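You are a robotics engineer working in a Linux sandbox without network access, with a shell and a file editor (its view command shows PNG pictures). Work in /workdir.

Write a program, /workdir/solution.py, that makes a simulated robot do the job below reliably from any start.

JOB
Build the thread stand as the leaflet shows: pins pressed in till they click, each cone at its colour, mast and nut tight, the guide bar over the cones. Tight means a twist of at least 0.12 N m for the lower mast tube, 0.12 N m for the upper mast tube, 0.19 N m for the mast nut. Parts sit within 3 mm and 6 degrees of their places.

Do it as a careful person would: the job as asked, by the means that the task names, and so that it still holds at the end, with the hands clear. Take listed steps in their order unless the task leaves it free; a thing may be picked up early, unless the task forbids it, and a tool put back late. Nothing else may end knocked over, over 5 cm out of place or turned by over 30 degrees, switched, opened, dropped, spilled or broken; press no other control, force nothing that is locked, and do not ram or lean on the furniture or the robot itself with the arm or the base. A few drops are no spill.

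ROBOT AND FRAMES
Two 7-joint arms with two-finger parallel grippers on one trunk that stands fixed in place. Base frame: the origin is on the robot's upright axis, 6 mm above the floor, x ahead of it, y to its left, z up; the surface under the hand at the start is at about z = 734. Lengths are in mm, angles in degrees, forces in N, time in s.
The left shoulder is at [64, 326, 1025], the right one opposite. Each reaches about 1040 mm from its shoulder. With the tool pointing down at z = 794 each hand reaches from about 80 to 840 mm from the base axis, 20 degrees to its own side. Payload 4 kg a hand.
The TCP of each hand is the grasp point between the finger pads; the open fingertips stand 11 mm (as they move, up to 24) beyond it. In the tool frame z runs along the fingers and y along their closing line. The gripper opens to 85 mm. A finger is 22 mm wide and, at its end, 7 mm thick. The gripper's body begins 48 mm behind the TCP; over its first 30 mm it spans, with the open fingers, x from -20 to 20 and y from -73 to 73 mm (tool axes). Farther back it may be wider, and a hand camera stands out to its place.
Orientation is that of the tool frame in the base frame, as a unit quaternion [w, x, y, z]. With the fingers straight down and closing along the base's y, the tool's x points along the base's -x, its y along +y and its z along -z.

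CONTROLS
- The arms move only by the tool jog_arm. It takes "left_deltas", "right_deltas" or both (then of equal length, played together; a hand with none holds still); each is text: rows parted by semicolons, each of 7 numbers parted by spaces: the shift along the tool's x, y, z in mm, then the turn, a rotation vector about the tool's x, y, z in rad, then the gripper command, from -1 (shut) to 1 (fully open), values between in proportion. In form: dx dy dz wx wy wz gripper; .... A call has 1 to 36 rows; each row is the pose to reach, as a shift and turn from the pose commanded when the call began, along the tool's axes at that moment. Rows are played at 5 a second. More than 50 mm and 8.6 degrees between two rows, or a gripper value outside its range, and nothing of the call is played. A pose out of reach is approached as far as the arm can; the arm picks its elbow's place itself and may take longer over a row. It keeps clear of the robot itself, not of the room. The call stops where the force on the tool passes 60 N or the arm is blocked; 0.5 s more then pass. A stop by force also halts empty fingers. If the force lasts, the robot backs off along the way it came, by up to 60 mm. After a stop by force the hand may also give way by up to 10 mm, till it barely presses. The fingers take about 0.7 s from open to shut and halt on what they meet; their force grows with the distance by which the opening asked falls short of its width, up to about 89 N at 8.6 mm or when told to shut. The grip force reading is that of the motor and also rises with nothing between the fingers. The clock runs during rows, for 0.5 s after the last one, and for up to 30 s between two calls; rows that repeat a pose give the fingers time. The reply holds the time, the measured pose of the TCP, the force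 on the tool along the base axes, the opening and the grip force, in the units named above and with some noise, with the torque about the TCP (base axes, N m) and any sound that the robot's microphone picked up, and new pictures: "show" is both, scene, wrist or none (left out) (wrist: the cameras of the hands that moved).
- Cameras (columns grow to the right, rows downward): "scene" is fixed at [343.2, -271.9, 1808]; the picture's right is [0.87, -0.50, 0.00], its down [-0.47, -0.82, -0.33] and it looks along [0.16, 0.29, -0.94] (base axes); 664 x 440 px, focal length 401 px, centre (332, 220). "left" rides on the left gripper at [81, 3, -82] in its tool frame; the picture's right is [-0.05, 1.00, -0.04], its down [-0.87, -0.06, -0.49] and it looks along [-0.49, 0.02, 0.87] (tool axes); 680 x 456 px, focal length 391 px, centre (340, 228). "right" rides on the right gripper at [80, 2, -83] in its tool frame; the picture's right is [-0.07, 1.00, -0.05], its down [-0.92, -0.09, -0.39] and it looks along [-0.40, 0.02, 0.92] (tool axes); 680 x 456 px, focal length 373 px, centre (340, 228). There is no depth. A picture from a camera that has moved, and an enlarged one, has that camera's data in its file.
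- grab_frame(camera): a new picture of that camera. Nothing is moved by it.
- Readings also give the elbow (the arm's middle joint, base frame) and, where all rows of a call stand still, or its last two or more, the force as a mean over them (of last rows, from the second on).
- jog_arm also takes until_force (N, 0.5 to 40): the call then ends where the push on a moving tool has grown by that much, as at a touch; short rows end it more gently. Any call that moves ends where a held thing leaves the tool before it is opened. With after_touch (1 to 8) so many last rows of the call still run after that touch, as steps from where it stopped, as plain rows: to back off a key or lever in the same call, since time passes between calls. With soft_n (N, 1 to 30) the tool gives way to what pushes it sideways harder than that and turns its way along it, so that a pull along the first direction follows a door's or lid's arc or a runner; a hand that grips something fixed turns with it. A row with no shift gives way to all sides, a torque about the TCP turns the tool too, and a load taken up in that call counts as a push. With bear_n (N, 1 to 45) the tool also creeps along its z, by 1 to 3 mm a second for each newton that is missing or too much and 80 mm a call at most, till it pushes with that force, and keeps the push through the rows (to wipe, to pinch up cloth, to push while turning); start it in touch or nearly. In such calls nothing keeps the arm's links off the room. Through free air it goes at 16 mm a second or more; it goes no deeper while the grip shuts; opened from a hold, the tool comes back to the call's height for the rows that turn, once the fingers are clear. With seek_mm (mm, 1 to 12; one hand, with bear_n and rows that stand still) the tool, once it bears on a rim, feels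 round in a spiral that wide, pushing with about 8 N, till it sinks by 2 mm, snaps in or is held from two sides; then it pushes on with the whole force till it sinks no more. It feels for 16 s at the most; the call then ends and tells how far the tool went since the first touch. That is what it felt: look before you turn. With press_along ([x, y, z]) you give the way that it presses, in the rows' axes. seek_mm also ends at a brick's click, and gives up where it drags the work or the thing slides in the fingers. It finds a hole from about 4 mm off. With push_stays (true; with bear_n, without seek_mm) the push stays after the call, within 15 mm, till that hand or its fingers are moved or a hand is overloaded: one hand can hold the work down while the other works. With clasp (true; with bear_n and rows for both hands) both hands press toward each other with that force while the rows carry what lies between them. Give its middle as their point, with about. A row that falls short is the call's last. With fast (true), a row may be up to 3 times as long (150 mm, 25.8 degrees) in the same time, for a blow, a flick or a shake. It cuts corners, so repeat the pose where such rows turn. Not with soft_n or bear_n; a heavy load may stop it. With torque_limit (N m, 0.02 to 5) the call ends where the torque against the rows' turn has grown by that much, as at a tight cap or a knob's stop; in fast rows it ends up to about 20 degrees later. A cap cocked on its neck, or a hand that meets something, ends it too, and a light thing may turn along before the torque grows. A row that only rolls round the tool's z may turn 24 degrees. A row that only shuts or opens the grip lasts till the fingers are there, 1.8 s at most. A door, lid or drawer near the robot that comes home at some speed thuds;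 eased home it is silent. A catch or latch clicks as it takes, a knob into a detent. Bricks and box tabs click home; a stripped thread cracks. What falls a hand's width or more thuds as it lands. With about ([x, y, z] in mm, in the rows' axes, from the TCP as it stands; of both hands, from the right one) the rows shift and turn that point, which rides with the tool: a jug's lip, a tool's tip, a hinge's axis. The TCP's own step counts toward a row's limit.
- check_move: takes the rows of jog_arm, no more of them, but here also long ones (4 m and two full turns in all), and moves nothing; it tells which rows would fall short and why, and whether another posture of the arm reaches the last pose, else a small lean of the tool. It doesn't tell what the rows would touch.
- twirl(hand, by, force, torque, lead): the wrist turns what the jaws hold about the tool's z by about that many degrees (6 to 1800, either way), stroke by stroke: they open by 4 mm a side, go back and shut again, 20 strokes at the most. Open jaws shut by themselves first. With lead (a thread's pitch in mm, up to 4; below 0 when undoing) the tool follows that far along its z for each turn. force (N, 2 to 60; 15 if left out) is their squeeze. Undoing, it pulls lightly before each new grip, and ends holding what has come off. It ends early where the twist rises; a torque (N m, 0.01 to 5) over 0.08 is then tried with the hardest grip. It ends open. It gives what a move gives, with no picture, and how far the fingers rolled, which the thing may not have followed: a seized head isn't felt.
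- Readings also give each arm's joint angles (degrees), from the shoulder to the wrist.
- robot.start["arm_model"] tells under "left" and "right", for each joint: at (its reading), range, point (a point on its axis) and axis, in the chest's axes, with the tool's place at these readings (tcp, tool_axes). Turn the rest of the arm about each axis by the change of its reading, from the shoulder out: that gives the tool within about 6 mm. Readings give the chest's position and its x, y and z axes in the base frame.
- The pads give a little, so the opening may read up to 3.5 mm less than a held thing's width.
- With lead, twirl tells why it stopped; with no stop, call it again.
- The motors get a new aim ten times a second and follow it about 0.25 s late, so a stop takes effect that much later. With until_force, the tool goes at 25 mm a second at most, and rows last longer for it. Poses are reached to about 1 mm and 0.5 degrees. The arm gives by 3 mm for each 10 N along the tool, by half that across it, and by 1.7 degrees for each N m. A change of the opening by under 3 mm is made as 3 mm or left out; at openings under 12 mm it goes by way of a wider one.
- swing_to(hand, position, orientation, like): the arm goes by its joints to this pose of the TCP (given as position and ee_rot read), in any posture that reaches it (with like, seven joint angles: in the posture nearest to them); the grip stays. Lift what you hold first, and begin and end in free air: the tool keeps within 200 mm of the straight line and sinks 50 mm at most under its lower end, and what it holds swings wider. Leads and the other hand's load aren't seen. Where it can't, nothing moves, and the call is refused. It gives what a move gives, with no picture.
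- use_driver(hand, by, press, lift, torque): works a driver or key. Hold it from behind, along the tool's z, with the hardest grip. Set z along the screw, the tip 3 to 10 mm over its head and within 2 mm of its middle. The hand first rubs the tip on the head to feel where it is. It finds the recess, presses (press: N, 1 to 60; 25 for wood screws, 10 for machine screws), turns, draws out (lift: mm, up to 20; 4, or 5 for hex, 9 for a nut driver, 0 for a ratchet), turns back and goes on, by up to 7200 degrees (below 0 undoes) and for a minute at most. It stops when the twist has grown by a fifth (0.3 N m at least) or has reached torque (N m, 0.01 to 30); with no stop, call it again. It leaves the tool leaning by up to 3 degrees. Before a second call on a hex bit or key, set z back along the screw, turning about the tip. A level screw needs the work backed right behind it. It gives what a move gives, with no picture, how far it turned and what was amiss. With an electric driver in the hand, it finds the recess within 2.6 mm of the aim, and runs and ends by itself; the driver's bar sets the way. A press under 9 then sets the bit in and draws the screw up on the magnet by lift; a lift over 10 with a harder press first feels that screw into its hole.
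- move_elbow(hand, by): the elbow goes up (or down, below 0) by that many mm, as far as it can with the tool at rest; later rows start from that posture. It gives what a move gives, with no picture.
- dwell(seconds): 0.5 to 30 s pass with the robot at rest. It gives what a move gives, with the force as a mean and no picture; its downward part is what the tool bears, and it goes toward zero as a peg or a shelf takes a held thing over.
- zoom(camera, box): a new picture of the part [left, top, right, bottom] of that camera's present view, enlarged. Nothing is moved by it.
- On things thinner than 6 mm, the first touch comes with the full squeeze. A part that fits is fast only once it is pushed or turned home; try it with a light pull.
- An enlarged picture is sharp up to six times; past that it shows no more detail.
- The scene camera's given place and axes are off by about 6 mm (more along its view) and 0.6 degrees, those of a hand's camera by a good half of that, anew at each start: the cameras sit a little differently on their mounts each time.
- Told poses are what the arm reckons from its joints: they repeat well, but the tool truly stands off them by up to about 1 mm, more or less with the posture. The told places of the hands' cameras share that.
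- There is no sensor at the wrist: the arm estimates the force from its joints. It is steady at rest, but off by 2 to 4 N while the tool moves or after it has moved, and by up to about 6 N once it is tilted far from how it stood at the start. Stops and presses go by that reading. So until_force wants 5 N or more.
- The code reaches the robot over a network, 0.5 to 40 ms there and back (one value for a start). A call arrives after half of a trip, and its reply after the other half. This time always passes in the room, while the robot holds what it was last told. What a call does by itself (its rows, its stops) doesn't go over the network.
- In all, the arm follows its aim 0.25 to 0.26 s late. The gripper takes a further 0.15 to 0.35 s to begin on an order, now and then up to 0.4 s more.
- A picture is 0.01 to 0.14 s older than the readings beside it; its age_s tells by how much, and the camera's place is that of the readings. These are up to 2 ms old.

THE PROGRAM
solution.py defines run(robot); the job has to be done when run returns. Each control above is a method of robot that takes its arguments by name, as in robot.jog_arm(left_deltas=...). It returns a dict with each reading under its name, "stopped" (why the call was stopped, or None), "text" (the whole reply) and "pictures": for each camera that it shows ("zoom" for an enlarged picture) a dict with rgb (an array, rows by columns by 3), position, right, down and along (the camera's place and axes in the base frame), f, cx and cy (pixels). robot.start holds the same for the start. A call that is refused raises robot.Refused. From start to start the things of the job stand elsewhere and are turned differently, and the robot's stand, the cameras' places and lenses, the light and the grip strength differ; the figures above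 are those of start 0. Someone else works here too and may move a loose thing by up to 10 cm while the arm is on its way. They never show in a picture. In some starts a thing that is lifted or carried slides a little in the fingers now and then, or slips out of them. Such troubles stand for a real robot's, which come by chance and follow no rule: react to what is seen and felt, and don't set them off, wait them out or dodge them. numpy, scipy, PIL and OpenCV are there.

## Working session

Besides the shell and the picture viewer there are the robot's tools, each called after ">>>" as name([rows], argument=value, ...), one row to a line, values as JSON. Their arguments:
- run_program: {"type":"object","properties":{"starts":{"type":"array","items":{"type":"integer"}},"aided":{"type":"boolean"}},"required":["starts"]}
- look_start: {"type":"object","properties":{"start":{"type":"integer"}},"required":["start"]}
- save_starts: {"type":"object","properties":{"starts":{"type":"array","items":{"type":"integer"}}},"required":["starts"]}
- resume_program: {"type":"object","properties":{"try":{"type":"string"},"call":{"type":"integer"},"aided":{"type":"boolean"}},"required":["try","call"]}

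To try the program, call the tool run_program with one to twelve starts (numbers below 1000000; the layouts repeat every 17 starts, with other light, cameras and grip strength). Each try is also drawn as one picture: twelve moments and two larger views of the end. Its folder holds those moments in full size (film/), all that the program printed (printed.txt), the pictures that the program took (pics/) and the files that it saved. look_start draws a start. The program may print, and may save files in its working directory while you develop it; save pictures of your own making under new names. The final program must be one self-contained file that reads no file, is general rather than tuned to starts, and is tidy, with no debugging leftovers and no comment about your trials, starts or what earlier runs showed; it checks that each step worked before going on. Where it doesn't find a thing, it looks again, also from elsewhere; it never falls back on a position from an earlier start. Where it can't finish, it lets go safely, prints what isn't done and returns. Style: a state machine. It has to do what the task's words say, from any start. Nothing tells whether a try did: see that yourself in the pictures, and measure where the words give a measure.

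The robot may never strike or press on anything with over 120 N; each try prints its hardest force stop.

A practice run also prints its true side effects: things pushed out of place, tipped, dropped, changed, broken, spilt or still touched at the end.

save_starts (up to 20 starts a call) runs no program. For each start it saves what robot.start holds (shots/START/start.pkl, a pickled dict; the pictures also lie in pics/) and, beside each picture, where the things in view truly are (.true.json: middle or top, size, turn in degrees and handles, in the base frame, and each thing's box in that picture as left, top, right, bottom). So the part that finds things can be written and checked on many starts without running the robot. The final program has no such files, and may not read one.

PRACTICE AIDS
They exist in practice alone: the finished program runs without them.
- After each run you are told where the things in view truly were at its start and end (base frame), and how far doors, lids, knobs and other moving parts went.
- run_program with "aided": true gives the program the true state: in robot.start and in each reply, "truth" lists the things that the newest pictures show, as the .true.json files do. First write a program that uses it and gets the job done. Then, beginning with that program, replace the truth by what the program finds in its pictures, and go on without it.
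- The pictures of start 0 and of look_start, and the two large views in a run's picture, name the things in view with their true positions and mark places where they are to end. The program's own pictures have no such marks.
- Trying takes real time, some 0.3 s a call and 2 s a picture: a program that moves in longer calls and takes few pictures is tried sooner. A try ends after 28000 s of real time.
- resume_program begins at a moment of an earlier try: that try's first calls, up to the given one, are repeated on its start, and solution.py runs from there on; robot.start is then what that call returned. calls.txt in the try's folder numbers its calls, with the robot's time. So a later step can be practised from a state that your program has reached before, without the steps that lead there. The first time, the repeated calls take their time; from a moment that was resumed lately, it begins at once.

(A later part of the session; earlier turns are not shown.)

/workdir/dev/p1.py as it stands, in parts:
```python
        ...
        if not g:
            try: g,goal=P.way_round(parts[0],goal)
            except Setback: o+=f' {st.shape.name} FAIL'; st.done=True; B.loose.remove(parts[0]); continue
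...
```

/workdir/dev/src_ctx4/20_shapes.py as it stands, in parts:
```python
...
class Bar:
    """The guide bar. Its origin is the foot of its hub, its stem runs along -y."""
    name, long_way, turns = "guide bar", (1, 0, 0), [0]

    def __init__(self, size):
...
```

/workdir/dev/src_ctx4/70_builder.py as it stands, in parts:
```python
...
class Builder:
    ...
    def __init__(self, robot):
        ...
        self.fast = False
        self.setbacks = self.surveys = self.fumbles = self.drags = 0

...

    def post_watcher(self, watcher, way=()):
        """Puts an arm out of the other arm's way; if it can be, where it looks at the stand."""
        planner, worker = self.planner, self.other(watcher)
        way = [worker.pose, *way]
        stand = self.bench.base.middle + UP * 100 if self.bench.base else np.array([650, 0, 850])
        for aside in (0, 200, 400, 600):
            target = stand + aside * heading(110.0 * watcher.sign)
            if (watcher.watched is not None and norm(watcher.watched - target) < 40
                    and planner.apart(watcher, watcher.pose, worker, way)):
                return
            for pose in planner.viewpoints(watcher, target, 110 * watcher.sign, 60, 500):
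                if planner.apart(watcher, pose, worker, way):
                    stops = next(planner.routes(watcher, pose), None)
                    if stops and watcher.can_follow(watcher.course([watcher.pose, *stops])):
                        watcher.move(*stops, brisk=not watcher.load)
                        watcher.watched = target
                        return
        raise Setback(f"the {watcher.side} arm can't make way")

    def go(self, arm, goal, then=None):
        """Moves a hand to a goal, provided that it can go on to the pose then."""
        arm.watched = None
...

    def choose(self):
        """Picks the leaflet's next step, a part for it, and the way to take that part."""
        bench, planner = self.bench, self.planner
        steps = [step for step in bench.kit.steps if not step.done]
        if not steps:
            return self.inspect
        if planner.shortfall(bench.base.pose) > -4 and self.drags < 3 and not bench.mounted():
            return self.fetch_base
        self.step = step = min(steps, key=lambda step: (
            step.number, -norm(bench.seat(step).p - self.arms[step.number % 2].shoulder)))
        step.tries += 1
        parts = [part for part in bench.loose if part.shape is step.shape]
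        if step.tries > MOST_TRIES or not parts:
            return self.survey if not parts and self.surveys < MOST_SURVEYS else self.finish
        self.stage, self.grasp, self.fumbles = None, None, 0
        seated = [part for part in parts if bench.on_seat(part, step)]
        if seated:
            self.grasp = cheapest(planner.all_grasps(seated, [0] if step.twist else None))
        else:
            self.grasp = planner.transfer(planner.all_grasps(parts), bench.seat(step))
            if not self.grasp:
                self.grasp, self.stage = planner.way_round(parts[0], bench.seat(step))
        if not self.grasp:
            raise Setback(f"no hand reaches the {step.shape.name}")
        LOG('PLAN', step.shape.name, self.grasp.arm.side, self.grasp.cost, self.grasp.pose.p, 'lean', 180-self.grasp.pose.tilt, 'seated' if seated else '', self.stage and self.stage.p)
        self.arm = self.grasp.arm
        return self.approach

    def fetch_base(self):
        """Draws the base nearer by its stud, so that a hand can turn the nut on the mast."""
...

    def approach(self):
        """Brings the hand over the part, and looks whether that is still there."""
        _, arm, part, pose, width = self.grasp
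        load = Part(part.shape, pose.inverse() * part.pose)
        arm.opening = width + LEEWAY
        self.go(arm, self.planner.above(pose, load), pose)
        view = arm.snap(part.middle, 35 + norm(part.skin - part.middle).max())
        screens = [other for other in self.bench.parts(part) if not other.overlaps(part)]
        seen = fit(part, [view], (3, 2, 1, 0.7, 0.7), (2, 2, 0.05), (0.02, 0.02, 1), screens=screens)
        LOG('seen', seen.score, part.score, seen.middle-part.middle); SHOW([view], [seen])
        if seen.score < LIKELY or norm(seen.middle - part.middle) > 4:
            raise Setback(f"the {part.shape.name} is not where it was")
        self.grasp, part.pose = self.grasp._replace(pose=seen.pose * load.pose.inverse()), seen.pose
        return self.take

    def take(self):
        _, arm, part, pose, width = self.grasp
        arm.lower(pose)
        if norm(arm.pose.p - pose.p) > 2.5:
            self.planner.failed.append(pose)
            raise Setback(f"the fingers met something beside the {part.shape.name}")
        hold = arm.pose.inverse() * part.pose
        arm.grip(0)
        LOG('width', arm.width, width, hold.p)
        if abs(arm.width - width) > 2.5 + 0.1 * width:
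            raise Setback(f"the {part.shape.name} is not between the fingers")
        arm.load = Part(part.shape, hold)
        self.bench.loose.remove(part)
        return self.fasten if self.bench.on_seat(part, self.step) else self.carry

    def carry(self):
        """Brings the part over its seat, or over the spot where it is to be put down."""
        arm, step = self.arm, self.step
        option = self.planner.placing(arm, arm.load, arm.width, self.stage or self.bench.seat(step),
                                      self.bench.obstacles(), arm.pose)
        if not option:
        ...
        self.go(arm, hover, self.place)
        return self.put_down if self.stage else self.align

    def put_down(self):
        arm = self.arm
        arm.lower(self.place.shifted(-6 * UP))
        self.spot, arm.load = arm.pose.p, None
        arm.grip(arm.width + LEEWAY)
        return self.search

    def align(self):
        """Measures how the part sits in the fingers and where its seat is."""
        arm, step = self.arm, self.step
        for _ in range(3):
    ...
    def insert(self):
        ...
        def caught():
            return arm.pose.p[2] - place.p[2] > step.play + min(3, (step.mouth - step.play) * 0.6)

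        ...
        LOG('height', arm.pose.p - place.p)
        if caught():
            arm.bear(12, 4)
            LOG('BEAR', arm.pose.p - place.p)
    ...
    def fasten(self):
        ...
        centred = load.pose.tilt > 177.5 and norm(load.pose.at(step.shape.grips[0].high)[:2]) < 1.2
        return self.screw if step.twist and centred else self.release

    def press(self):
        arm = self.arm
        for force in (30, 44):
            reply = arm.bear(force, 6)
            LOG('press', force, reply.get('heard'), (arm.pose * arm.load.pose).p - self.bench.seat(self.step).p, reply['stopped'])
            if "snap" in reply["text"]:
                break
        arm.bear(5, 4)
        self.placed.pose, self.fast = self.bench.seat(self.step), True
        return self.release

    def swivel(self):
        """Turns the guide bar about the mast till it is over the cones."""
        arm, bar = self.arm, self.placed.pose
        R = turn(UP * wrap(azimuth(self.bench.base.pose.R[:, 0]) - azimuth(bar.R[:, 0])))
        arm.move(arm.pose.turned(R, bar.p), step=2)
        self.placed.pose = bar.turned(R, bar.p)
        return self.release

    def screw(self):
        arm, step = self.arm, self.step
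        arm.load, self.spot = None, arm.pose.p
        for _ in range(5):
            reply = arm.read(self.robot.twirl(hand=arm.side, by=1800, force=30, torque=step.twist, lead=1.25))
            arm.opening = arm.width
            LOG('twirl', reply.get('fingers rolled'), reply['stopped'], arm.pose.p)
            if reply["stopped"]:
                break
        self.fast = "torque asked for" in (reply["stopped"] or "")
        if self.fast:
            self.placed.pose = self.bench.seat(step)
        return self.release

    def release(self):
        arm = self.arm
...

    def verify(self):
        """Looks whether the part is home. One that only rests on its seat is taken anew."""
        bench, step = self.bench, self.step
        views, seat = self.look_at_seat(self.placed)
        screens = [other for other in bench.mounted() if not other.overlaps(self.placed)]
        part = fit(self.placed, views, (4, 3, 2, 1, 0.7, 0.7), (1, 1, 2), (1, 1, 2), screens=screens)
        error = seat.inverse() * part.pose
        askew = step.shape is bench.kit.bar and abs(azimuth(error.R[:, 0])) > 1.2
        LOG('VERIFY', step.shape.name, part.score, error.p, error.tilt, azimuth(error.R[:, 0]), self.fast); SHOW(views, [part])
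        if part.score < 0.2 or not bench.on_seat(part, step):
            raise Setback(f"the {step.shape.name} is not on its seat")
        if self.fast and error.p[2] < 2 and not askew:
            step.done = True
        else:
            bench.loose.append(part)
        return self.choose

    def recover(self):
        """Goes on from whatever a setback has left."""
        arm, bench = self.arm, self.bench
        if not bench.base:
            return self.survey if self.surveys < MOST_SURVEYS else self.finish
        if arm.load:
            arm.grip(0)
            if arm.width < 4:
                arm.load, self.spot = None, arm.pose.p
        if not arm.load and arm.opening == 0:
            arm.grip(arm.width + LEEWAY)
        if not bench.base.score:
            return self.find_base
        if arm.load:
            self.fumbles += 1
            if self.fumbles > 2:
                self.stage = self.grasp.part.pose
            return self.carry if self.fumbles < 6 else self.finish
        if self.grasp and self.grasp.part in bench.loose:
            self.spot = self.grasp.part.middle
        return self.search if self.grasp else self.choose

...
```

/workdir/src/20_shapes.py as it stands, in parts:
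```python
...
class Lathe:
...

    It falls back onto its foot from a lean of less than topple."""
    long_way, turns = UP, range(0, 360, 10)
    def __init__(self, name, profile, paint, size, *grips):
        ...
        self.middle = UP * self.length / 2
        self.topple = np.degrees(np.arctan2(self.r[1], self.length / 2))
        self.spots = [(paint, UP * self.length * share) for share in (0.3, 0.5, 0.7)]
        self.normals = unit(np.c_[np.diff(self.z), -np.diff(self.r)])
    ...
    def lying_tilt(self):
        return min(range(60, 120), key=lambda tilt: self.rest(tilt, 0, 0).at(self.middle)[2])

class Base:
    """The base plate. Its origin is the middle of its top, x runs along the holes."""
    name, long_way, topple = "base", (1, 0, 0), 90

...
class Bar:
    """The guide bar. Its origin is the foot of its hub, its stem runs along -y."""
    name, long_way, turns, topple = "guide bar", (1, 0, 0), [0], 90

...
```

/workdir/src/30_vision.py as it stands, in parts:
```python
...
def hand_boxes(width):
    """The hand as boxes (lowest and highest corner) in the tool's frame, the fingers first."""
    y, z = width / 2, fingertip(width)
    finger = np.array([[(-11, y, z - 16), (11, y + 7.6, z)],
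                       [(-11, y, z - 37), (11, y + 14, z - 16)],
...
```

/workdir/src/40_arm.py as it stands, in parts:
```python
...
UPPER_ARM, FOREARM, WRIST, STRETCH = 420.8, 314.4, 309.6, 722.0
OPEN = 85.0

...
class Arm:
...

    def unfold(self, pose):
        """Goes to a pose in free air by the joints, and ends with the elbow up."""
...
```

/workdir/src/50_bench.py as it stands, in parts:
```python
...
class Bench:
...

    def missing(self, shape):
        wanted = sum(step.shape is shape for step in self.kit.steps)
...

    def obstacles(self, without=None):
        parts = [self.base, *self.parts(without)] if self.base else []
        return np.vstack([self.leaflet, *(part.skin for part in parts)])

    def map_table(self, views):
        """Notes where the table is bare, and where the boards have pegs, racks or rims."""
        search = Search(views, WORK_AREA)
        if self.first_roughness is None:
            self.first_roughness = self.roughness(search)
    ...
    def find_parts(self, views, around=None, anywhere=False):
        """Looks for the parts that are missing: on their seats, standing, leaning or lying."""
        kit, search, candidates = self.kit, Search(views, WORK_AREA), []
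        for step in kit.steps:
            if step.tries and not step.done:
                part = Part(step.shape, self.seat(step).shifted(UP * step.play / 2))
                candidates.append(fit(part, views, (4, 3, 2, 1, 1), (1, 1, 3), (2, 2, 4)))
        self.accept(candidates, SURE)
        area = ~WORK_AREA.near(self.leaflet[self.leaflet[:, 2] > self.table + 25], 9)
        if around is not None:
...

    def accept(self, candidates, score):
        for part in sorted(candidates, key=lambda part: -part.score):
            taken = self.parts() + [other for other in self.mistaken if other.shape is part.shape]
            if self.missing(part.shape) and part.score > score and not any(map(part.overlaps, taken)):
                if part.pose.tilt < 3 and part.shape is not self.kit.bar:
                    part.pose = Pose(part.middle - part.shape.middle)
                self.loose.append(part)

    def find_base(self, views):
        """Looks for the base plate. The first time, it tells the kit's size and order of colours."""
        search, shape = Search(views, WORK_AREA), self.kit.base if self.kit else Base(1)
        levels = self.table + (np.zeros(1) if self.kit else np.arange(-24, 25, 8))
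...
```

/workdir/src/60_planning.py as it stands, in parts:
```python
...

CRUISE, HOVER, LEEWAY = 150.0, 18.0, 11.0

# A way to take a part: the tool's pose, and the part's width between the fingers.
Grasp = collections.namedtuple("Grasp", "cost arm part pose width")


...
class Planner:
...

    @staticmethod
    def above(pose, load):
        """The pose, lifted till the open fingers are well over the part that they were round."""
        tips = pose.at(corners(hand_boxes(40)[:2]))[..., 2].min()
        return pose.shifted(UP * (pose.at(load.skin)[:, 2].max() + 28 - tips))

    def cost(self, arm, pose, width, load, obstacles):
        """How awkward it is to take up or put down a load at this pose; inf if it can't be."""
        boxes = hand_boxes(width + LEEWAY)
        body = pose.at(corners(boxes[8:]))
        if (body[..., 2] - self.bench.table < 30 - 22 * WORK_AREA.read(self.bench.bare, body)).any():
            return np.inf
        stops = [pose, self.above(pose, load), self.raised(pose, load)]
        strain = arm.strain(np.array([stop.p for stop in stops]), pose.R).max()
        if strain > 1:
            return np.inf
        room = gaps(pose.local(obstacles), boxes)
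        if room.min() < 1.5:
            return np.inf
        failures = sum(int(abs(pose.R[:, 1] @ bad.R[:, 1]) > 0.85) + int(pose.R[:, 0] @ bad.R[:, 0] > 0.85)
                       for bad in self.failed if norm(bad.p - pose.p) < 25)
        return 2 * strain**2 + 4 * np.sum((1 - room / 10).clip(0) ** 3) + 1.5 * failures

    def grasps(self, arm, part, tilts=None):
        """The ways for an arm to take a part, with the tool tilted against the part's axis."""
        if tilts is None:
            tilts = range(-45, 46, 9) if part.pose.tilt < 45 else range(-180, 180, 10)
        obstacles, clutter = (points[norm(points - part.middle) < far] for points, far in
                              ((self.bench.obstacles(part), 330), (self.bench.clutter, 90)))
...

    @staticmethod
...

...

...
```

```bash
cd /workdir; cat > /tmp/e.py <<'E'
exec(open('/workdir/dev/ed.py').read())
sub('CRUISE, HOVER, LEEWAY = 150.0, 18.0, 11.0','CRUISE, HOVER, LEEWAY, MOST_LEAN = 150.0, 18.0, 11.0, 63.0')
fn('grasps','''
    def grasps(self, arm, part, tilts=None):
        """The ways for an arm to take a part, with the tool tilted against the part's axis."""
        shape, skin, standing = part.shape, part.skin, part.pose.tilt < 30
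        tilts = tilts or (range(-45, 46, 9) if standing else range(-180, 180, 10))
        obstacles, clutter = (points[norm(points - part.middle) < far] for points, far in
                              ((self.bench.obstacles(part), 330), (self.bench.clutter, 90)))
        hindrance = (0.3 * (arm.watched is not None)
                     + np.clip(arm.sign * (self.bench.base.middle - part.middle)[1] / 300, 0, 2))
        for rank, grip in enumerate(shape.grips[:1] if standing and shape.slim else shape.grips):
            boxes, tip = hand_boxes(grip.width + LEEWAY), fingertip(grip.width)
            stretch = part.pose.at(np.linspace(grip.low, grip.high, 20))
            tilt, yaw = np.array(list(itertools.product(tilts, grip.yaws)), float).T
            if isinstance(shape, Lathe):
                yaw += azimuth(part.pose.R[2])
            axes = tool_axes(yaw, heading(yaw + 90) * tilt[:, None])
            _, slope, rise = (part.pose.R[2] @ axes).T
            for R in axes[(abs(slope) < 0.3) & (-rise > np.cos(np.radians(MOST_LEAN)))]:
                pad = grip.low + UP * (11 * abs(R[2, 0]) + 10 * max(0, -R[2, 2]))
                pose = part.pose * Pose(pad - R[:, 2] * (tip - 10), R)
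                lack = skin[:, 2].min() + 1.5 - pose.at(corners(boxes[:2]))[..., 2].min()
                pose = pose.shifted(pose.axis * max(0, lack) / pose.axis[2])
                x, _, z = pose.local(stretch).T
                bite = np.minimum(tip - z, 11 - abs(x)).max()
                if bite < 1 or arm.strain(pose.p, pose.R) > 1 or gaps(pose.local(skin), boxes).min() < 1:
                    continue
                cost = self.cost(arm, pose, grip.width, Part(shape, pose.inverse() * part.pose), obstacles)
                if cost < np.inf:
                    x, y, z = pose.local(clutter).T
                    snags = np.sum((abs(x) < 13) & (abs(abs(y) - boxes[0, 0, 1] - 3) < 8) & (z < tip))
                    cost += (((180 - pose.tilt) / 35) ** 2 + 4 * abs(pose.R[2, 1]) + 1 / bite + 0.1 * rank
                             + 1.5 * snags / (snags + 10) + self.detour(arm, arm.pose, pose) + hindrance)
                    yield Grasp(cost, arm, part, pose, grip.width)
''')
sub('''        self.topple = np.degrees(np.arctan2(self.r[1], self.length / 2))
''','''        self.slim = self.length > 6 * self.radius
        self.slack = 0 if self.slim else 0.6 * np.degrees(np.arctan2(self.r[1], self.length / 2))
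''')
sub('''    It falls back onto its foot from a lean of less than topple."""''','''    Put down with a lean of up to its slack, it rocks back onto its foot."""''')
sub('name, long_way, topple = "base", (1, 0, 0), 90','name, long_way, slim = "base", (1, 0, 0), False')
sub('name, long_way, turns, topple = "guide bar", (1, 0, 0), [0], 90','name, long_way, turns, slim, slack = "guide bar", (1, 0, 0), [0], False, 0')
fn('placing','''
    def placing(self, arm, load, width, goal, obstacles, start):
        """The best pose of the tool to hold its load at the goal, with its cost, or None."""
        shape, table, options = load.shape, self.bench.table, []
        screwed = any(step.twists for step in self.bench.kit.steps if step.shape is shape)
        slack = shape.slack * (goal.p[2] < table + 1)
        fingers = corners(hand_boxes(width + LEEWAY)[:8])
        for yaw, ease in itertools.product(shape.turns, {0, slack / 2, slack}):
            pose = goal * Pose(R=turn(UP * yaw)) * load.pose.inverse()
            lean = 180 - pose.tilt - ease
            if not 0 <= lean < MOST_LEAN:
                continue
            if ease:
                pose = pose.turned(turn(unit(np.cross(UP, pose.axis)) * ease), goal.p)
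                pose = pose.shifted(UP * (table - pose.at(load.skin)[:, 2].min()))
            if arm.strain(pose.p, pose.R) < 1 and pose.at(fingers)[..., 2].min() > table - 3:
                cost = (self.cost(arm, pose, width, load, obstacles) + (lean / 45) ** 2 + ease / 40
                        + 0.9 * (screwed and lean > 3) + self.detour(arm, start, pose))
                options += [(cost, pose)] * int(cost < np.inf)
        return cheapest(options)
''')
fn('way_round','''
    def way_round(self, part, seat):
        """A grasp and a place to put a part down, from where it can be taken better."""
        def options(lying):
            for stage in itertools.islice(self.stages(part, lying), 60 if lying or not shape.slack else 10):
                grasp = self.transfer(grasps, stage.pose)
                if grasp:
                    upright = shape.rest(0, 0, self.bench.table).shifted(stage.middle * [1, 1, 0])
                    onward = self.transfer(self.all_grasps([stage]), upright if lying and shape.slack else seat)
                    if onward:
                        yield grasp.cost + onward.cost, grasp, stage.pose

        shape, grasps = part.shape, self.all_grasps([part])
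        for lying in [True] if shape.slim and part.pose.tilt > 30 else [False, True]:
            best = cheapest(itertools.islice(options(lying), 5))
            if best:
                return best[1:]
        return None, None
''')
E
python3 /tmp/e.py
cat > dev/mc.py <<'E'
# Monte Carlo of fallen parts through the planner: mc.py shard seconds [shape words]
exec(open('/workdir/dev/p1.py').read())
rng=np.random.default_rng(int(sys.argv[1])); T0=time.time(); stat=collections.defaultdict(list); names=sys.argv[3:]
S=[s for s in sorted(SETS) if s not in(2,18)]
def case(seed):
    rng=np.random.default_rng(seed); s=S[rng.integers(len(S))]; A,B,P=bench(s)
    if s in(27,28,31): B.base.pose=B.base.pose.shifted(P.drag()[1])
    K=B.kit; num=rng.choice([2,2,3,4,4,5,5,6,7,8]); c=[x for x in K.steps if x.number==num]; st=c[rng.integers(len(c))]
    if names and not any(st.shape.name.endswith(n) for n in names): return
    for x in K.steps:
        if x is st: break
        x.done=True; B.loose.remove([q for q in B.loose if q.shape is x.shape][0])
    part=[q for q in B.loose if q.shape is st.shape][0]; sh=st.shape; tree=cKDTree(np.vstack([B.leaflet]+[q.skin for q in B.parts(part)]))
    for _ in range(500):
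        xy=np.r_[B.seat(st).p[:2]+rng.normal(0,55,2),0]
        tilt=3.7 if sh is K.bar else sh.lying_tilt if sh.slim else rng.choice([0,90,180]) if sh is K.nut else rng.choice([0,sh.lying_tilt,sh.lying_tilt,sh.lying_tilt])
        on=(abs(B.base.pose.local(xy)[:2])<K.base.half).all()
        if sh is K.bar and on: lev=B.base.pose.p[2]+93*K.size
        else: lev=B.base.pose.p[2] if on else B.table+(0 if WORK_AREA.read(B.bare,xy) else 8.7)
        part.pose=sh.rest(tilt,rng.uniform(0,360),lev).shifted(xy)
        if not on and (abs(B.base.pose.local(part.skin)[:,:2])<K.base.half).all(1).any(): continue
        if sh is not K.bar and any(map(part.overlaps,B.parts(part))): continue
        if cKDTree(B.leaflet[:,:2]).query(part.middle[:2])[0]<10: continue
        if tree.query(part.skin)[0].min()>2 or (sh is K.bar and on): break
    return s,A,B,P,st,part,on
if __name__=='__main__' and 'mc' in sys.argv[0]:
  seed=int(sys.argv[1])
  while time.time()-T0<float(sys.argv[2]):
    seed+=2; c=case(seed)
    if not c: continue
    s,A,B,P,st,part,on=c; t=time.time(); o=f'seed {seed} L{s} {st.shape.name} on={on} loc={B.base.pose.local(part.middle).round()} tilt {part.pose.tilt:.0f} az {wrap(azimuth(part.pose.axis)-azimuth(B.base.pose.R[:,0])):.0f} reach {min(norm((part.middle-a.shoulder)[:2]) for a in A):.0f}:'; ok=False
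    for k in range(4):
        gs=P.all_grasps([part]); g=P.transfer(gs,B.seat(st))
        if g: o+=f' seat {g.cost:.1f}'; ok=True; break
        g,stage=P.way_round(part,B.seat(st))
        if not g: o+=f' FAIL grasps={len(gs)}'; break
        o+=f' stage@{stage.tilt:.0f} {g.cost:.1f}'; part.pose=stage
    stat[st.shape.name.split()[-1]].append((ok,k,time.time()-t))
    if not ok: print(o,'%.0fs'%(time.time()-t),flush=True)
  for k,v in stat.items(): v=np.array(v,float); print(k,len(v),'ok %.2f stages %.2f t %.1f max %.0f'%(*v.mean(0),v[:,2].max()))
E
for i in 0 1; do timeout 400 python3 dev/mc.py $i 200 > /tmp/mc$i.txt 2>&1 & done; wait; cat /tmp/mc0.txt /tmp/mc1.txt
```

```text
seed 8 L29 cone holder on=True loc=[-21.   9.  13.] tilt 110 az 138 reach 573: FAIL grasps=0 0s
seed 10 L30 mast nut on=True loc=[-54.  13.  13.] tilt 90 az 158 reach 566: FAIL grasps=0 0s
seed 18 L32 cone holder on=False loc=[-133.  -80.   -4.] tilt 110 az -71 reach 580: FAIL grasps=0 0s
seed 22 L30 cone holder on=False loc=[-25.  68.  -4.] tilt 110 az -8 reach 538: FAIL grasps=0 0s
seed 48 L20 cone holder on=True loc=[ 39. -50.  13.] tilt 110 az 129 reach 696: FAIL grasps=0 0s
seed 60 L20 cone holder on=False loc=[-19. -76.  -5.] tilt 110 az -99 reach 745: FAIL grasps=0 0s
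seed 66 L35 mast nut on=False loc=[ 14.  72. -10.] tilt 180 az 18 reach 511: FAIL grasps=5 2s
seed 82 L29 mast nut on=False loc=[ 33. 132. -10.] tilt 180 az 115 reach 565: FAIL grasps=275 4s
seed 90 L28 cone holder on=True loc=[-102.   11.   13.] tilt 110 az -100 reach 544: FAIL grasps=0 0s
seed 110 L27 mast nut on=True loc=[68. 34.  7.] tilt 180 az 3 reach 616: FAIL grasps=12 2s
seed 118 L24 mast nut on=True loc=[-26.  42.   7.] tilt 180 az -20 reach 654: FAIL grasps=0 1s
seed 124 L32 upper mast tube on=True loc=[-69.  33.   8.] tilt 93 az -151 reach 569: FAIL grasps=0 2s
seed 130 L29 cone holder on=True loc=[-34.  13.  13.] tilt 110 az 99 reach 586: FAIL grasps=0 0s
tube 17 ok 0.94 stages 0.29 t 3.5 max 16
nut 11 ok 0.55 stages 0.00 t 1.3 max 4
cone 10 ok 1.00 stages 0.40 t 6.4 max 18
holder 14 ok 0.50 stages 0.57 t 2.8 max 9
bar 11 ok 1.00 stages 0.00 t 0.1 max 0
pin 12 ok 1.00 stages 0.33 t 1.7 max 6
seed 19 L27 cone holder on=True loc=[-62. -43.  13.] tilt 110 az 28 reach 712: FAIL grasps=0 0s
seed 33 L32 cone holder on=True loc=[-15. -45.  14.] tilt 110 az 152 reach 655: FAIL grasps=0 0s
seed 35 L19 cone holder on=False loc=[157. -62.  -4.] tilt 110 az -34 reach 736: FAIL grasps=0 0s
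seed 41 L28 mast nut on=True loc=[54. 12.  7.] tilt 180 az 44 reach 695: FAIL grasps=0 1s
seed 49 L17 cone holder on=False loc=[ 30. -74.  -4.] tilt 110 az -180 reach 733: FAIL grasps=0 0s
seed 67 L30 cone holder on=False loc=[  60. -111.    5.] tilt 110 az -128 reach 706: FAIL grasps=0 0s
seed 69 L17 green cone on=False loc=[-107.  -88.    4.] tilt 97 az 158 reach 634: FAIL grasps=0 1s
seed 73 L31 cone holder on=True loc=[76. -2. 14.] tilt 110 az 12 reach 705: FAIL grasps=0 0s
seed 83 L29 cone holder on=True loc=[16. 14. 13.] tilt 110 az -156 reach 539: FAIL grasps=0 0s
seed 89 L31 yellow cone on=True loc=[-82.  41.  22.] tilt 97 az -19 reach 551: FAIL grasps=0 1s
pin 7 ok 1.00 stages 0.71 t 3.0 max 5
bar 5 ok 1.00 stages 0.00 t 0.1 max 0
cone 19 ok 0.89 stages 0.42 t 6.5 max 29
holder 10 ok 0.30 stages 0.20 t 1.1 max 8
tube 7 ok 1.00 stages 0.57 t 5.8 max 11
nut 6 ok 0.83 stages 0.00 t 0.6 max 1
```

```bash
cd /workdir; cat > /tmp/e.py <<'E'
exec(open('/workdir/dev/ed.py').read())
sub('''# A way to take a part: the tool's pose, and the part's width between the fingers.
Grasp = collections.namedtuple("Grasp", "cost arm part pose width")''',
'''# A way to take a part: the tool's pose, and the part's width between the fingers.
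# In a rough grasp the part may turn as the fingers shut.
Grasp = collections.namedtuple("Grasp", "cost arm part pose width rough")''')
fn('grasps','''
    @staticmethod
    def holds(part, tilts=None):
        """Poses of the tool at a part's grips, each with its width, its stretch and a rank."""
        shape, standing = part.shape, part.pose.tilt < 30
        tilts = tilts or (range(-45, 46, 9) if standing else range(-180, 180, 10))
        for rank, grip in enumerate(shape.grips[:1] if standing and shape.slim else shape.grips):
            stretch = part.pose.at(np.linspace(grip.low, grip.high, 20))
            tilt, yaw = np.array(list(itertools.product(tilts, grip.yaws)), float).T
            yaw += azimuth(part.pose.R[2]) * isinstance(shape, Lathe)
            for R in tool_axes(yaw, heading(yaw + 90) * tilt[:, None]):
                pad = grip.low + UP * (11 * abs(R[2, 0]) + 10 * max(0, -R[2, 2]))
                pose = Pose(pad - R[:, 2] * (fingertip(grip.width) - 10), R)
                yield part.pose * pose, grip.width, stretch, rank

    @staticmethod
    def rough_holds(part):
        """The like for taking a part from any side, only to bring it out into the open."""
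        skin = part.skin - part.middle
        for yaw, tilt, aside in itertools.product(range(0, 360, 10), range(-45, 46, 15), (0, -6, 6)):
            R = tool_axes(yaw, heading(yaw + 90.0) * tilt)
            across = skin @ R[:, 1]
            width = np.ptp(across)
            if width < OPEN - 6:
                offset = R @ [aside, across.min() + width / 2, 6 - fingertip(width)]
                yield Pose(part.middle + offset, R), width, part.middle[None], width / 8

    def grasps(self, part, tilts=None, rough=False):
        """The ways to take a part, with the tool tilted against the part's axis."""
        skin, options = part.skin, []
        obstacles, clutter = (points[norm(points - part.middle) < far] for points, far in
                              ((self.bench.obstacles(part), 330), (self.bench.clutter, 90)))
        for pose, width, stretch, rank in self.rough_holds(part) if rough else self.holds(part, tilts):
            if abs(pose.R[2, 1]) > 0.3 or -pose.axis[2] < np.cos(np.radians(MOST_LEAN)):
                continue
            boxes, tip = hand_boxes(width + LEEWAY), fingertip(width)
            lack = skin[:, 2].min() + 1.5 - pose.at(corners(hand_boxes(width)[:2]))[..., 2].min()
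            pose = pose.shifted(pose.axis * max(0, lack) / pose.axis[2])
            x, _, z = pose.local(stretch).T
            bite = np.minimum(tip - z, 11 - abs(x)).max()
            if bite < 1 or gaps(pose.local(skin), boxes).min() < 1:
                continue
            x, y, z = pose.local(clutter).T
            snags = np.sum((abs(x) < 13) & (abs(abs(y) - boxes[0, 0, 1] - 3) < 8) & (z < tip))
            risk = (((180 - pose.tilt) / 35) ** 2 + 4 * abs(pose.R[2, 1]) + 1 / bite + 0.1 * rank
                    + 1.5 * snags / (snags + 10))
            load = Part(part.shape, pose.inverse() * part.pose)
            for arm in self.arms:
                crossing = np.clip(arm.sign * (self.bench.base.middle - part.middle)[1] / 300, 0, 2)
                cost = self.cost(arm, pose, width, load, obstacles, arm.pose)
                if cost < np.inf:
                    cost += risk + crossing + 0.3 * (arm.watched is not None)
                    options.append(Grasp(cost, arm, part, pose, width, rough))
        return options
''')
fn('detour','')
fn('all_grasps','')
fn('cost','''
    def cost(self, arm, pose, width, load, obstacles, start):
        """How awkward it is to take up or put down a load at this pose; inf if it can't be."""
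        if arm.strain(pose.p, pose.R) > 1:
            return np.inf
        boxes = hand_boxes(width + LEEWAY)
        body = pose.at(corners(boxes[8:]))
        floor = self.bench.table + np.where(WORK_AREA.read(self.bench.bare, body), 8, 30)
        stops = [pose, self.above(pose, load), self.raised(pose, load)]
        strain = arm.strain(np.array([stop.p for stop in stops]), pose.R).max()
        if strain > 1 or (body[..., 2] < floor).any():
            return np.inf
        room = gaps(pose.local(obstacles), boxes)
        if room.min() < 1.5:
            return np.inf
        failures = sum(int(abs(pose.R[:, 1] @ bad.R[:, 1]) > 0.85) + int(pose.R[:, 0] @ bad.R[:, 0] > 0.85)
                       for bad in self.failed if norm(bad.p - pose.p) < 25)
        roll = abs(arm.posture(pose.p, pose.R)[2] - arm.posture(start.p, start.R)[2])
        return 2 * strain**2 + 4 * np.sum((1 - room / 10).clip(0) ** 3) + 1.5 * failures + roll / 1500
''')
fn('placing','''
    def placing(self, arm, load, width, goal, obstacles, start):
        """The best pose of the tool to hold its load at the goal, with its cost, or None."""
        shape, kit, table, options = load.shape, self.bench.kit, self.bench.table, []
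        staged = goal.at(shape.skin)[:, 2].min() < table + 1
        screwed = shape in (kit.lower, kit.upper, kit.nut) and not staged
        slack = staged * (shape.slack if goal.tilt < 1 else min(shape.slack, 10))
        fingers = corners(hand_boxes(width)[:8])
        for yaw, ease in itertools.product(shape.turns, {0, slack / 2, slack}):
            pose = goal * Pose(R=turn(UP * yaw)) * load.pose.inverse()
            lean = 180 - pose.tilt - ease
            if not 0 <= lean < (30 if screwed and shape is kit.nut else MOST_LEAN):
                continue
            if ease:
                pose = pose.turned(turn(unit(np.cross(UP, pose.axis)) * ease), goal.p)
                pose = pose.shifted(UP * (table - pose.at(load.skin)[:, 2].min()))
            if pose.at(fingers)[..., 2].min() > table - 3:
                hidden = (shape is kit.nut) * abs(pose.R[:, 1] @ heading(-WATCH_YAW * arm.sign))
                cost = (self.cost(arm, pose, width, load, obstacles, start) + (lean / 45) ** 2
                        + ease / 40 + 0.9 * (screwed and lean > 3) + 0.3 * hidden)
                options += [(cost, pose)] if cost < np.inf else []
        return cheapest(options)
''')
sub('CRUISE, HOVER, LEEWAY, MOST_LEAN = 150.0, 18.0, 11.0, 63.0','CRUISE, HOVER, LEEWAY = 150.0, 18.0, 11.0\nMOST_LEAN, WATCH_YAW = 63.0, 110.0')
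fn('stages','''
    def stages(self, part, tilt):
        """The part put down with that tilt at bare spots of the table, the handiest first."""
        shape, table = part.shape, self.bench.table
        ways = range(0, 360, 30 if isinstance(shape, Bar) else 60 if 5 < tilt < 175 else 360)
        rests = [shape.rest(tilt, way, table) for way in ways]
        room = ndimage.distance_transform_edt(self.bench.bare) * WORK_AREA.step
        others = cKDTree(self.bench.obstacles(part)[:, :2])
        places = WORK_AREA.points(np.argwhere(room[::8, ::8] > 15) * 8)
        free = np.minimum(WORK_AREA.read(room, places), others.query(places[:, :2])[0]).clip(0, 70)
        costs = (norm((places - part.middle)[:, :2]) + 1.5 * norm((places - [520, 0, 0]) * [1, 0.7, 0])
                 - 4 * free)
        used = {rest: [] for rest in rests}
        for place, rest in itertools.product(places[np.argsort(costs)], rests):
            stage = Part(shape, rest.shifted(place))
            if (all(norm(place - other) > 90 for other in used[rest])
                    and WORK_AREA.read(room, stage.skin).min() > 8
                    and others.query(stage.skin[::5, :2])[0].min() > 20):
                used[rest].append(place)
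                yield stage
''')
fn('way_round','''
    def way_round(self, part, seat):
        """A grasp and a place to put a part down, from where it can be taken better."""
        def options(grasps, tilt):
            for stage in itertools.islice(self.stages(part, tilt), 60 if tilt else 10):
                grasp = onward = self.transfer(grasps, stage.pose)
                if grasp and not grasp.rough:
                    upright = shape.rest(0, 0, self.bench.table).shifted(stage.middle * [1, 1, 0])
                    onward = self.transfer(self.grasps(stage), upright if tilt and shape.slack else seat)
                if onward:
                    yield grasp.cost + onward.cost, grasp, stage.pose

        shape = part.shape
        tilts = [shape.lying_tilt]
        if isinstance(shape, Lathe) and (shape.slack or part.pose.tilt < 5):
            tilts.insert(0, 0)
        for tilt, rough in [(tilt, False) for tilt in tilts] + [(part.pose.tilt, True)]:
            best = cheapest(itertools.islice(options(self.grasps(part, rough=rough), tilt), 4))
            if best:
                return best[1:]
        return None, None
''')
sub('''    name, long_way, turns, slim, slack = "guide bar", (1, 0, 0), [0], False, 0''','''    name, long_way, turns = "guide bar", (1, 0, 0), [0]
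    slim, slack, lying_tilt = False, 0, 3.7''')
sub('''    y, z = width / 2, fingertip(width)
''','''    y, z = min(width, OPEN) / 2, fingertip(min(width, OPEN))
''')
E
python3 /tmp/e.py; sed -i 's/P.all_grasps(\[part\])/P.grasps(part)/; s/o+=f. stage@{stage.tilt:.0f} {g.cost:.1f}./o+=f" stage@{stage.tilt:.0f} {g.cost:.1f} {g.rough}"/' dev/mc.py
for i in 0 1; do timeout 500 python3 dev/mc.py $i 300 > /tmp/mc$i.txt 2>&1 & done; wait; cat /tmp/mc0.txt /tmp/mc1.txt
```

```text
seed 10 L30 mast nut on=True loc=[-54.  13.  13.] tilt 90 az 158 reach 566: FAIL grasps=0 3s
seed 48 L20 cone holder on=True loc=[ 39. -50.  13.] tilt 110 az 129 reach 696: FAIL grasps=0 1s
seed 66 L35 mast nut on=False loc=[ 14.  72. -10.] tilt 180 az 18 reach 511: stage@180 7.2 True stage@180 0.8 True stage@180 0.6 True stage@180 0.6 True 30s
seed 82 L29 mast nut on=False loc=[ 33. 132. -10.] tilt 180 az 115 reach 565: stage@180 0.6 True stage@180 0.6 True stage@180 0.6 True stage@180 0.6 True 31s
seed 110 L27 mast nut on=True loc=[68. 34.  7.] tilt 180 az 3 reach 616: stage@180 5.5 True stage@180 0.6 True stage@180 0.6 True stage@180 0.6 True 27s
seed 118 L24 mast nut on=True loc=[-26.  42.   7.] tilt 180 az -20 reach 654: FAIL grasps=0 2s
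seed 124 L32 upper mast tube on=True loc=[-69.  33.   8.] tilt 93 az -151 reach 569: FAIL grasps=0 3s
seed 130 L29 cone holder on=True loc=[-34.  13.  13.] tilt 110 az 99 reach 586: FAIL grasps=0 1s
tube 16 ok 0.94 stages 0.31 t 3.3 max 10
nut 11 ok 0.55 stages 0.91 t 9.5 max 31
cone 9 ok 1.00 stages 0.33 t 5.5 max 15
holder 14 ok 0.86 stages 1.36 t 5.0 max 10
bar 10 ok 1.00 stages 0.00 t 0.1 max 0
pin 10 ok 1.00 stages 0.30 t 1.9 max 7
seed 41 L28 mast nut on=True loc=[54. 12.  7.] tilt 180 az 44 reach 695: FAIL grasps=0 2s
seed 83 L29 cone holder on=True loc=[16. 14. 13.] tilt 110 az -156 reach 539: stage@110 7.4 True stage@110 0.7 True stage@110 0.7 True stage@110 0.7 True 11s
pin 9 ok 1.00 stages 0.67 t 3.3 max 6
bar 6 ok 1.00 stages 0.00 t 0.1 max 0
cone 20 ok 1.00 stages 0.60 t 7.2 max 17
holder 10 ok 0.90 stages 1.80 t 6.2 max 11
tube 8 ok 1.00 stages 0.50 t 4.5 max 11
nut 7 ok 0.86 stages 0.71 t 4.9 max 11
```

```bash
cd /workdir; cat > /tmp/a.py <<'E'
import sys; sys.argv=['x','0','0']
exec(open('/workdir/dev/mc.py').read())
s,A,B,P,st,part,on=case(82)
gs=P.grasps(part); print(collections.Counter((round(180-g.pose.tilt),int(np.sign(g.pose.R[2,0]))) for g in gs))
for stage in itertools.islice(P.stages(part,part.shape.lying_tilt),6):
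    g=P.transfer(gs,stage.pose); g2=P.grasps(stage); print(stage.middle,stage.pose.tilt,g and g.cost,len(g2))
s,A,B,P,st,part,on=case(83)
for stage in itertools.islice(P.stages(part,part.shape.lying_tilt),6):
    gs=P.grasps(stage); up=part.shape.rest(0,0,B.table).shifted(stage.middle*[1,1,0]); g=P.transfer(gs,up)
    print(stage.middle,azimuth(stage.pose.axis).round(),dict(collections.Counter((round(180-g.pose.tilt,-1),int(np.sign(g.pose.R[2,0]))) for g in gs)),g and g.cost)
E
timeout 200 python3 /tmp/a.py
```

```text
Counter({(10, -1): 50, (20, -1): 46, (20, 1): 41, (10, 1): 41, (0, -1): 33, (30, 1): 30, (0, 1): 21, (30, -1): 13})
[522.    46.   754.26] 59.99999999999999 None 4
[522.    46.   754.25] 59.99999999999999 None 0
[522.    46.   754.22] 59.99999999999999 None 50
[522.    46.   754.17] 59.99999999999999 None 68
[522.    46.   754.22] 59.99999999999999 None 0
[522.    46.   754.25] 59.99999999999999 None 45
[522.    46.   755.16] -0.0 {(np.float64(10.0), -1): 4, (np.float64(20.0), -1): 2, (np.float64(20.0), 1): 2, (np.float64(10.0), 1): 4} 4.971189061080249
[522.    46.   755.15] 60.0 {} None
[522.    46.   755.13] 120.0 {(np.float64(10.0), -1): 3, (np.float64(20.0), -1): 3, (np.float64(30.0), -1): 3, (np.float64(30.0), 1): 3, (np.float64(20.0), 1): 3, (np.float64(10.0), 1): 4} 3.7004035741997447
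[522.    46.   755.11] 180.0 {(np.float64(10.0), -1): 5, (np.float64(20.0), -1): 5, (np.float64(30.0), -1): 1, (np.float64(40.0), 1): 1, (np.float64(30.0), 1): 5, (np.float64(20.0), 1): 5, (np.float64(10.0), 1): 6} 3.826561364446839
[522.    46.   755.13] -120.0 {(np.float64(10.0), -1): 5, (np.float64(20.0), -1): 5, (np.float64(30.0), -1): 1, (np.float64(40.0), 1): 2, (np.float64(30.0), 1): 3, (np.float64(20.0), 1): 5} 4.016643327182123
[522.    46.   755.15] -60.0 {(np.float64(10.0), 1): 5} None
```

```bash
cd /workdir; cat > /tmp/e.py <<'E'
exec(open('/workdir/dev/ed.py').read())
sub('min(range(60, 120), key','min(range(80, 120), key')
sub('pose = pose.shifted(pose.axis * max(0, lack) / pose.axis[2])','pose = pose.shifted(UP * max(0, lack))')
sub('if grasp and not grasp.rough:','if grasp and tilt < 150:')
sub('upright if tilt and shape.slack else seat)','upright if tilt > 30 and shape.slack else seat)')
fn('obstacles','''
    def obstacles(self, without=None):
        """Points on everything, and under the guide bar, where a hand could not rise."""
        parts = [self.base, *self.parts(without)] if self.base else []
        under = [part.skin - UP * depth for part in parts if isinstance(part.shape, Bar)
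                 for depth in np.arange(30, part.middle[2] - self.table - 60, 30)]
        return np.vstack([self.leaflet, *under, *(part.skin for part in parts)])
''')
# bench: seat candidates
sub('''        kit, search, candidates = self.kit, Search(views, WORK_AREA), []
        for step in kit.steps:
            if step.tries and not step.done:
                part = Part(step.shape, self.seat(step).shifted(UP * step.play / 2))
                candidates.append(fit(part, views, (4, 3, 2, 1, 1), (1, 1, 3), (2, 2, 4)))
        self.accept(candidates, SURE)
''','''        kit, search, candidates = self.kit, Search(views, WORK_AREA), []
        for step, shape in itertools.product(self.due(), {step.shape for step in self.due() if step.tries}):
            for height in np.arange(step.play / 2, step.mouth, 5):
                part = Part(shape, self.seat(step).shifted(UP * height))
                candidates.append(fit(part, views, (3, 2, 1, 1), (1, 1, 3), (2, 2, 4), screens=self.beside(part)))
        self.accept(candidates, SURE)
''')
sub('''    def missing(self, shape):''','''    def beside(self, part):
        return [other for other in self.parts() if not other.overlaps(part)]

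    def due(self):
        """The steps that come next in the leaflet."""
        steps = [step for step in self.kit.steps if not step.done]
        return [step for step in steps if step.number == steps[0].number]

    def missing(self, shape):''')
fn('accept','''
    def accept(self, candidates, score):
        for part in sorted(candidates, key=lambda part: -part.score):
            taken = self.loose + [other for other in self.mistaken if other.shape is part.shape]
            taken += [other for other in self.mounted() if other.shape is part.shape
                      and part.pose.tilt < 20 or part.score < 0.3]
            if self.missing(part.shape) and part.score > score and not any(map(part.overlaps, taken)):
                if part.pose.tilt < 3 and part.shape is not self.kit.bar:
                    part.pose = Pose(part.middle - part.shape.middle)
                self.loose.append(part)
''')
# builder
fn('post_watcher','''
    def post_watcher(self, watcher, way=()):
        """Puts an arm out of the other arm's way; if it can be, where it looks at the stand."""
        planner, worker = self.planner, self.other(watcher)
        way = [worker.pose, *way]
        stand = self.bench.base.middle + UP * 130 if self.bench.base else np.array([650, 0, 850])
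        watcher.opening = 0 if watcher.load else OPEN
        for aside in (0, 200, 400, 600):
            target = stand + aside * heading(WATCH_YAW * watcher.sign)
            if (watcher.watched is not None and norm(watcher.watched - target) < 40
                    and planner.apart(watcher, watcher.pose, worker, way)):
                return
            for pose in planner.viewpoints(watcher, target, WATCH_YAW * watcher.sign, 63, 500):
                if planner.apart(watcher, pose, worker, way):
                    stops = next(planner.routes(watcher, pose), None)
                    if stops and watcher.can_follow(watcher.course([watcher.pose, *stops])):
                        watcher.move(*stops, brisk=not watcher.load)
                        watcher.watched = target
                        return
        raise Setback(f"the {watcher.side} arm can't make way")
''')
fn('choose','''
    def choose(self):
        """Picks the leaflet's next step, a part for it, and the way to take that part."""
        bench, planner = self.bench, self.planner
        if not bench.due():
            return self.finish
        if planner.shortfall(bench.base.pose) > -4 and self.drags < 3 and not bench.mounted():
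            return self.fetch_base
        self.step = step = max(bench.due(), key=lambda step: (
            bench.urgency(step), norm(bench.seat(step).p - self.arms[step.number % 2].shoulder)))
        step.tries += 1
        parts = [part for part in bench.loose if part.shape is step.shape]
        if step.tries > MOST_TRIES or not parts:
            return self.survey if not parts and self.surveys < MOST_SURVEYS else self.finish
        parts = [part for part in parts if bench.urgency(step, [part]) == bench.urgency(step)]
        self.stage, self.fumbles = None, 0
        if bench.on_seat(parts[0], step):
            self.grasp = cheapest(planner.grasps(parts[0], [0]) or planner.grasps(parts[0]))
        else:
            self.grasp = planner.transfer(sum(map(planner.grasps, parts), []), bench.seat(step))
            if not self.grasp:
                self.grasp, self.stage = planner.way_round(parts[0], bench.seat(step))
        if not self.grasp:
            self.spot = parts[0].middle
            raise Setback(f"no hand can take the {step.shape.name} to its place")
        LOG('PLAN', step.shape.name, self.grasp.arm.side, self.grasp.cost, self.grasp.pose.p, 'lean', 180-self.grasp.pose.tilt, 'urg', bench.urgency(step), 'rough' if self.grasp.rough else '', self.stage and self.stage.p)
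        self.arm, self.spot = self.grasp.arm, self.grasp.part.middle
        return self.approach
''')
sub('''    def missing(self, shape):''','''    def urgency(self, step, parts=None):
        """2 if a loose part for the step is on its seat, 1 if one is in the way near the base."""
        def near(part):
            return (abs(self.base.pose.local(part.skin)[:, :2]) < self.base.shape.half + 15).all(1).any()

        return max((2 if self.on_seat(part, step) else int(near(part))
                    for part in parts or self.loose if part.shape is step.shape), default=0)

    def missing(self, shape):''')
fn('approach','''
    def approach(self):
        """Brings the hand over the part, and looks whether that is still there."""
        _, arm, part, pose, width, _ = self.grasp
        load = Part(part.shape, pose.inverse() * part.pose)
        arm.opening = min(width + LEEWAY, OPEN)
        self.go(arm, self.planner.above(pose, load), pose)
        view = arm.snap(part.middle, 35 + norm(part.skin - part.middle).max())
        seen = fit(part, [view], (3, 2, 1, 0.7, 0.7), (2, 2, 0.05), (0.02, 0.02, 1),
                   screens=self.bench.beside(part))
        LOG('seen', seen.score, part.score, seen.middle-part.middle); SHOW([view], [seen])
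        if seen.score < min(LIKELY, 0.6 * part.score) or norm(seen.middle - part.middle) > 4:
            self.planner.failed.append(pose)
            raise Setback(f"the {part.shape.name} is not where it was")
        self.grasp, part.pose = self.grasp._replace(pose=seen.pose * load.pose.inverse()), seen.pose
        return self.take
''')
fn('take','''
    def take(self):
        """Lowers the fingers round the part, for a low one down to its ground, and shuts them."""
        _, arm, part, pose, width, rough = self.grasp
        low = pose.at(corners(hand_boxes(arm.width)))[..., 2].min() < part.skin[:, 2].min() + 2
        arm.lower(pose.shifted(-UP * 2 * low))
        if norm(arm.pose.p - pose.p + UP * low) > 2.5 + low:
            self.planner.failed.append(pose)
            raise Setback(f"the fingers met something beside the {part.shape.name}")
        hold = arm.pose.inverse() * part.pose
        LOG('down', low, arm.pose.p - pose.p) if low else 0
        arm.grip(0)
        LOG('width', arm.width, width, hold.p)
        if arm.width < 4 or not rough and abs(arm.width - width) > 2.5 + 0.1 * width:
            self.planner.failed.append(pose)
            raise Setback(f"the {part.shape.name} is not between the fingers")
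        arm.load, arm.clicked = Part(part.shape, hold), False
        self.bench.loose.remove(part)
        return self.fasten if self.bench.on_seat(part, self.step) else self.carry
''')
fn('put_down','''
    def put_down(self):
        arm = self.arm
        arm.lower(self.place.shifted(-12 * UP))
        LOG('put', arm.pose.p - self.place.p)
        self.spot, arm.load = arm.pose.p, None
        arm.grip(arm.width + LEEWAY)
        arm.move(arm.pose.shifted(UP * 50), step=15)
        return self.search
''')
sub('''        if caught():
            arm.bear(10, 3, seek_mm=2.5)''','''        if caught() and step.mouth > step.play + 2:
            arm.bear(10, 3, seek_mm=2.5)''')
sub('step.play + min(3, (step.mouth - step.play) * 0.6)','step.play + np.clip((step.mouth - step.play) * 0.6, 0.5, 3)')
sub('return self.screw if step.twist and centred','return self.screw if step.twists and centred')
fn('press','''
    def press(self):
        """Presses a pin till it clicks. A leaning hand only presses till the pin sticks."""
        arm, lean = self.arm, 180 - self.arm.pose.tilt
        firmly = lean < 12 or self.bench.on_seat(self.grasp.part, self.step)
        for force in (22, 34, 45)[:3 if firmly else 2 if lean < 30 else 1]:
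            if not arm.clicked:
                reply = arm.bear(force, 5, INWARD)
                LOG('press', force, round(lean), reply.get('heard'), (arm.pose * arm.load.pose).p - self.bench.seat(self.step).p, reply[arm.side+'_wrist_force'], reply['stopped'])
        if firmly and not arm.clicked:
            reply = arm.jog([arm.pose.shifted(-UP * depth) for depth in (1, 2, 3, 4, 5, 6, 6, 6)])
            LOG('PUSH', reply.get('heard'), (arm.pose * arm.load.pose).p - self.bench.seat(self.step).p, reply[arm.side+'_wrist_force'], reply['stopped'])
        arm.bear(5, 4, INWARD)
        self.placed.pose, self.fast = self.bench.seat(self.step), firmly or arm.clicked
        if not self.fast:
            self.placed.pose.p[2] = (arm.pose * arm.load.pose).p[2]
        return self.release
''')
sub('OPEN = 85.0','OPEN, INWARD = 85.0, 0.22')
fn('screw','''
    def screw(self):
        """Turns the part home. The nut is first made snug, while the bar can still be set right."""
        arm, step = self.arm, self.step
        arm.load, self.spot = None, arm.pose.p
        for _ in range(6):
            stopped = arm.twirl(step.twists[0])
            LOG('twirl', step.twists[0], stopped, arm.pose.p)
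            if stopped:
                break
        if "torque asked for" in str(stopped):
            self.placed.pose, self.fast = self.bench.seat(step), len(step.twists) == 1
            step.twists = step.twists[-1:]
        return self.release
''')
sub('''    def unfold(self, pose):''','''    def twirl(self, twist):
        """Screws in what is between the fingers. Returns why it stopped, if it did."""
        reply = self.read(self.robot.twirl(hand=self.side, by=1800, force=30, torque=twist, lead=1.25))
        LOG('rolled', reply.get('fingers rolled'), reply.get('strokes'))
        self.opening = self.width
        return reply["stopped"]

    def unfold(self, pose):''')
fn('verify','''
    def verify(self):
        """Looks whether the part is home. One that only rests on its seat is taken anew."""
        bench, step = self.bench, self.step
        views, seat = self.look_at_seat(self.placed)
        part = fit(self.placed, views, (4, 3, 2, 1, 0.7, 0.7), (1, 1, 2), (1, 1, 2),
                   screens=bench.beside(self.placed))
        error = seat.inverse() * part.pose
        LOG('VERIFY', step.shape.name, part.score, error.p, error.tilt, azimuth(error.R[:, 0]), self.fast); SHOW(views, [part])
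        if part.score < 0.2 or not bench.on_seat(part, step):
            raise Setback(f"the {step.shape.name} is not on its seat")
        unheard = step.shape is bench.kit.pin and not self.arm.clicked
        step.done = self.fast and error.p[2] < (1.2 if unheard else 2.6)
        if not step.done:
            bench.loose.append(part)
        return self.check_bar if step.number >= 7 else self.choose

    def check_bar(self):
        """Looks whether the guide bar is over the cones. If not, it is to be set right anew."""
        bench, (step, nut) = self.bench, self.bench.kit.steps[-2:]
        near, far = self.arm.snap(), self.other(self.arm).snap(bench.seat(step).at(step.shape.middle), 130)
        far.blank(self.arm.pose, hand_boxes(self.arm.width))
        seat = bench.seat(step)
        bar = max((fit(Part(step.shape, seat.turned(turn(UP * angle), seat.p)), [near, far],
                       (5, 3, 2, 1, 1), (1, 1, 1), (2, 2, 3)) for angle in range(-60, 21, 5)),
                  key=lambda bar: bar.score)
        askew = azimuth(seat.R.T @ bar.pose.R[:, 0])
        LOG('BAR', bar.score, askew, bar.pose.tilt, seat.local(bar.pose.p)); SHOW([near, far], [bar])
        if step.done and bar.score > LIKELY and abs(askew) > (1.6 if nut.done else 1) + 0.5 * self.swivels:
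            step.done = nut.done = False
            self.swivels += 1
            bench.loose = [bar] + [self.placed] * (self.step is nut) + [
                part for part in bench.loose if not bench.on_seat(part, nut)]
        return self.choose
''')
fn('inspect','')
sub('self.setbacks = self.surveys = self.fumbles = self.drags = 0','self.setbacks = self.surveys = self.fumbles = self.drags = self.swivels = 0')
sub('''        if self.grasp and self.grasp.part in bench.loose:
            self.spot = self.grasp.part.middle
        return self.search if self.grasp else self.choose''','''        return self.choose if self.spot is None else self.search''')
fn('finish','''
    def let_go(self):
        """Puts down what is still held: on bare table if it can be, else on what is under it."""
        arm = self.arm
        for tilt in (0, arm.load.shape.lying_tilt):
            for stage in itertools.islice(self.planner.stages(self.grasp.part, tilt), 12):
                with contextlib.suppress(Setback):
                    self.stage = stage.pose
                    return self.carry()()
        while arm.pose.p[2] > self.bench.table + 10 and not arm.lower(arm.pose.shifted(-100 * UP))["stopped"]:
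            pass
        arm.load = None
        arm.grip(arm.width + LEEWAY)

    def finish(self):
        """Takes the hands clear, and tells what is not done."""
        with contextlib.suppress(Setback, self.robot.Refused):
            if self.arm.load:
                self.let_go()
        for arm in (self.arm, self.other(self.arm)):
            with contextlib.suppress(Setback, self.robot.Refused):
                self.post_watcher(arm)
        kit = self.bench.kit
        undone = [step.shape.name for step in kit.steps if not step.done] if kit else ["the whole job"]
        print(f"Not done: {', '.join(undone)}." if undone else "The thread stand is built.")
''')
E
python3 /tmp/e.py; grep -n "all_grasps\|\.twist\b" src/*.py
```

```text
src/70_builder.py:188:        grasp, pull = cheapest(self.planner.all_grasps([bench.base])), self.planner.drag()
```

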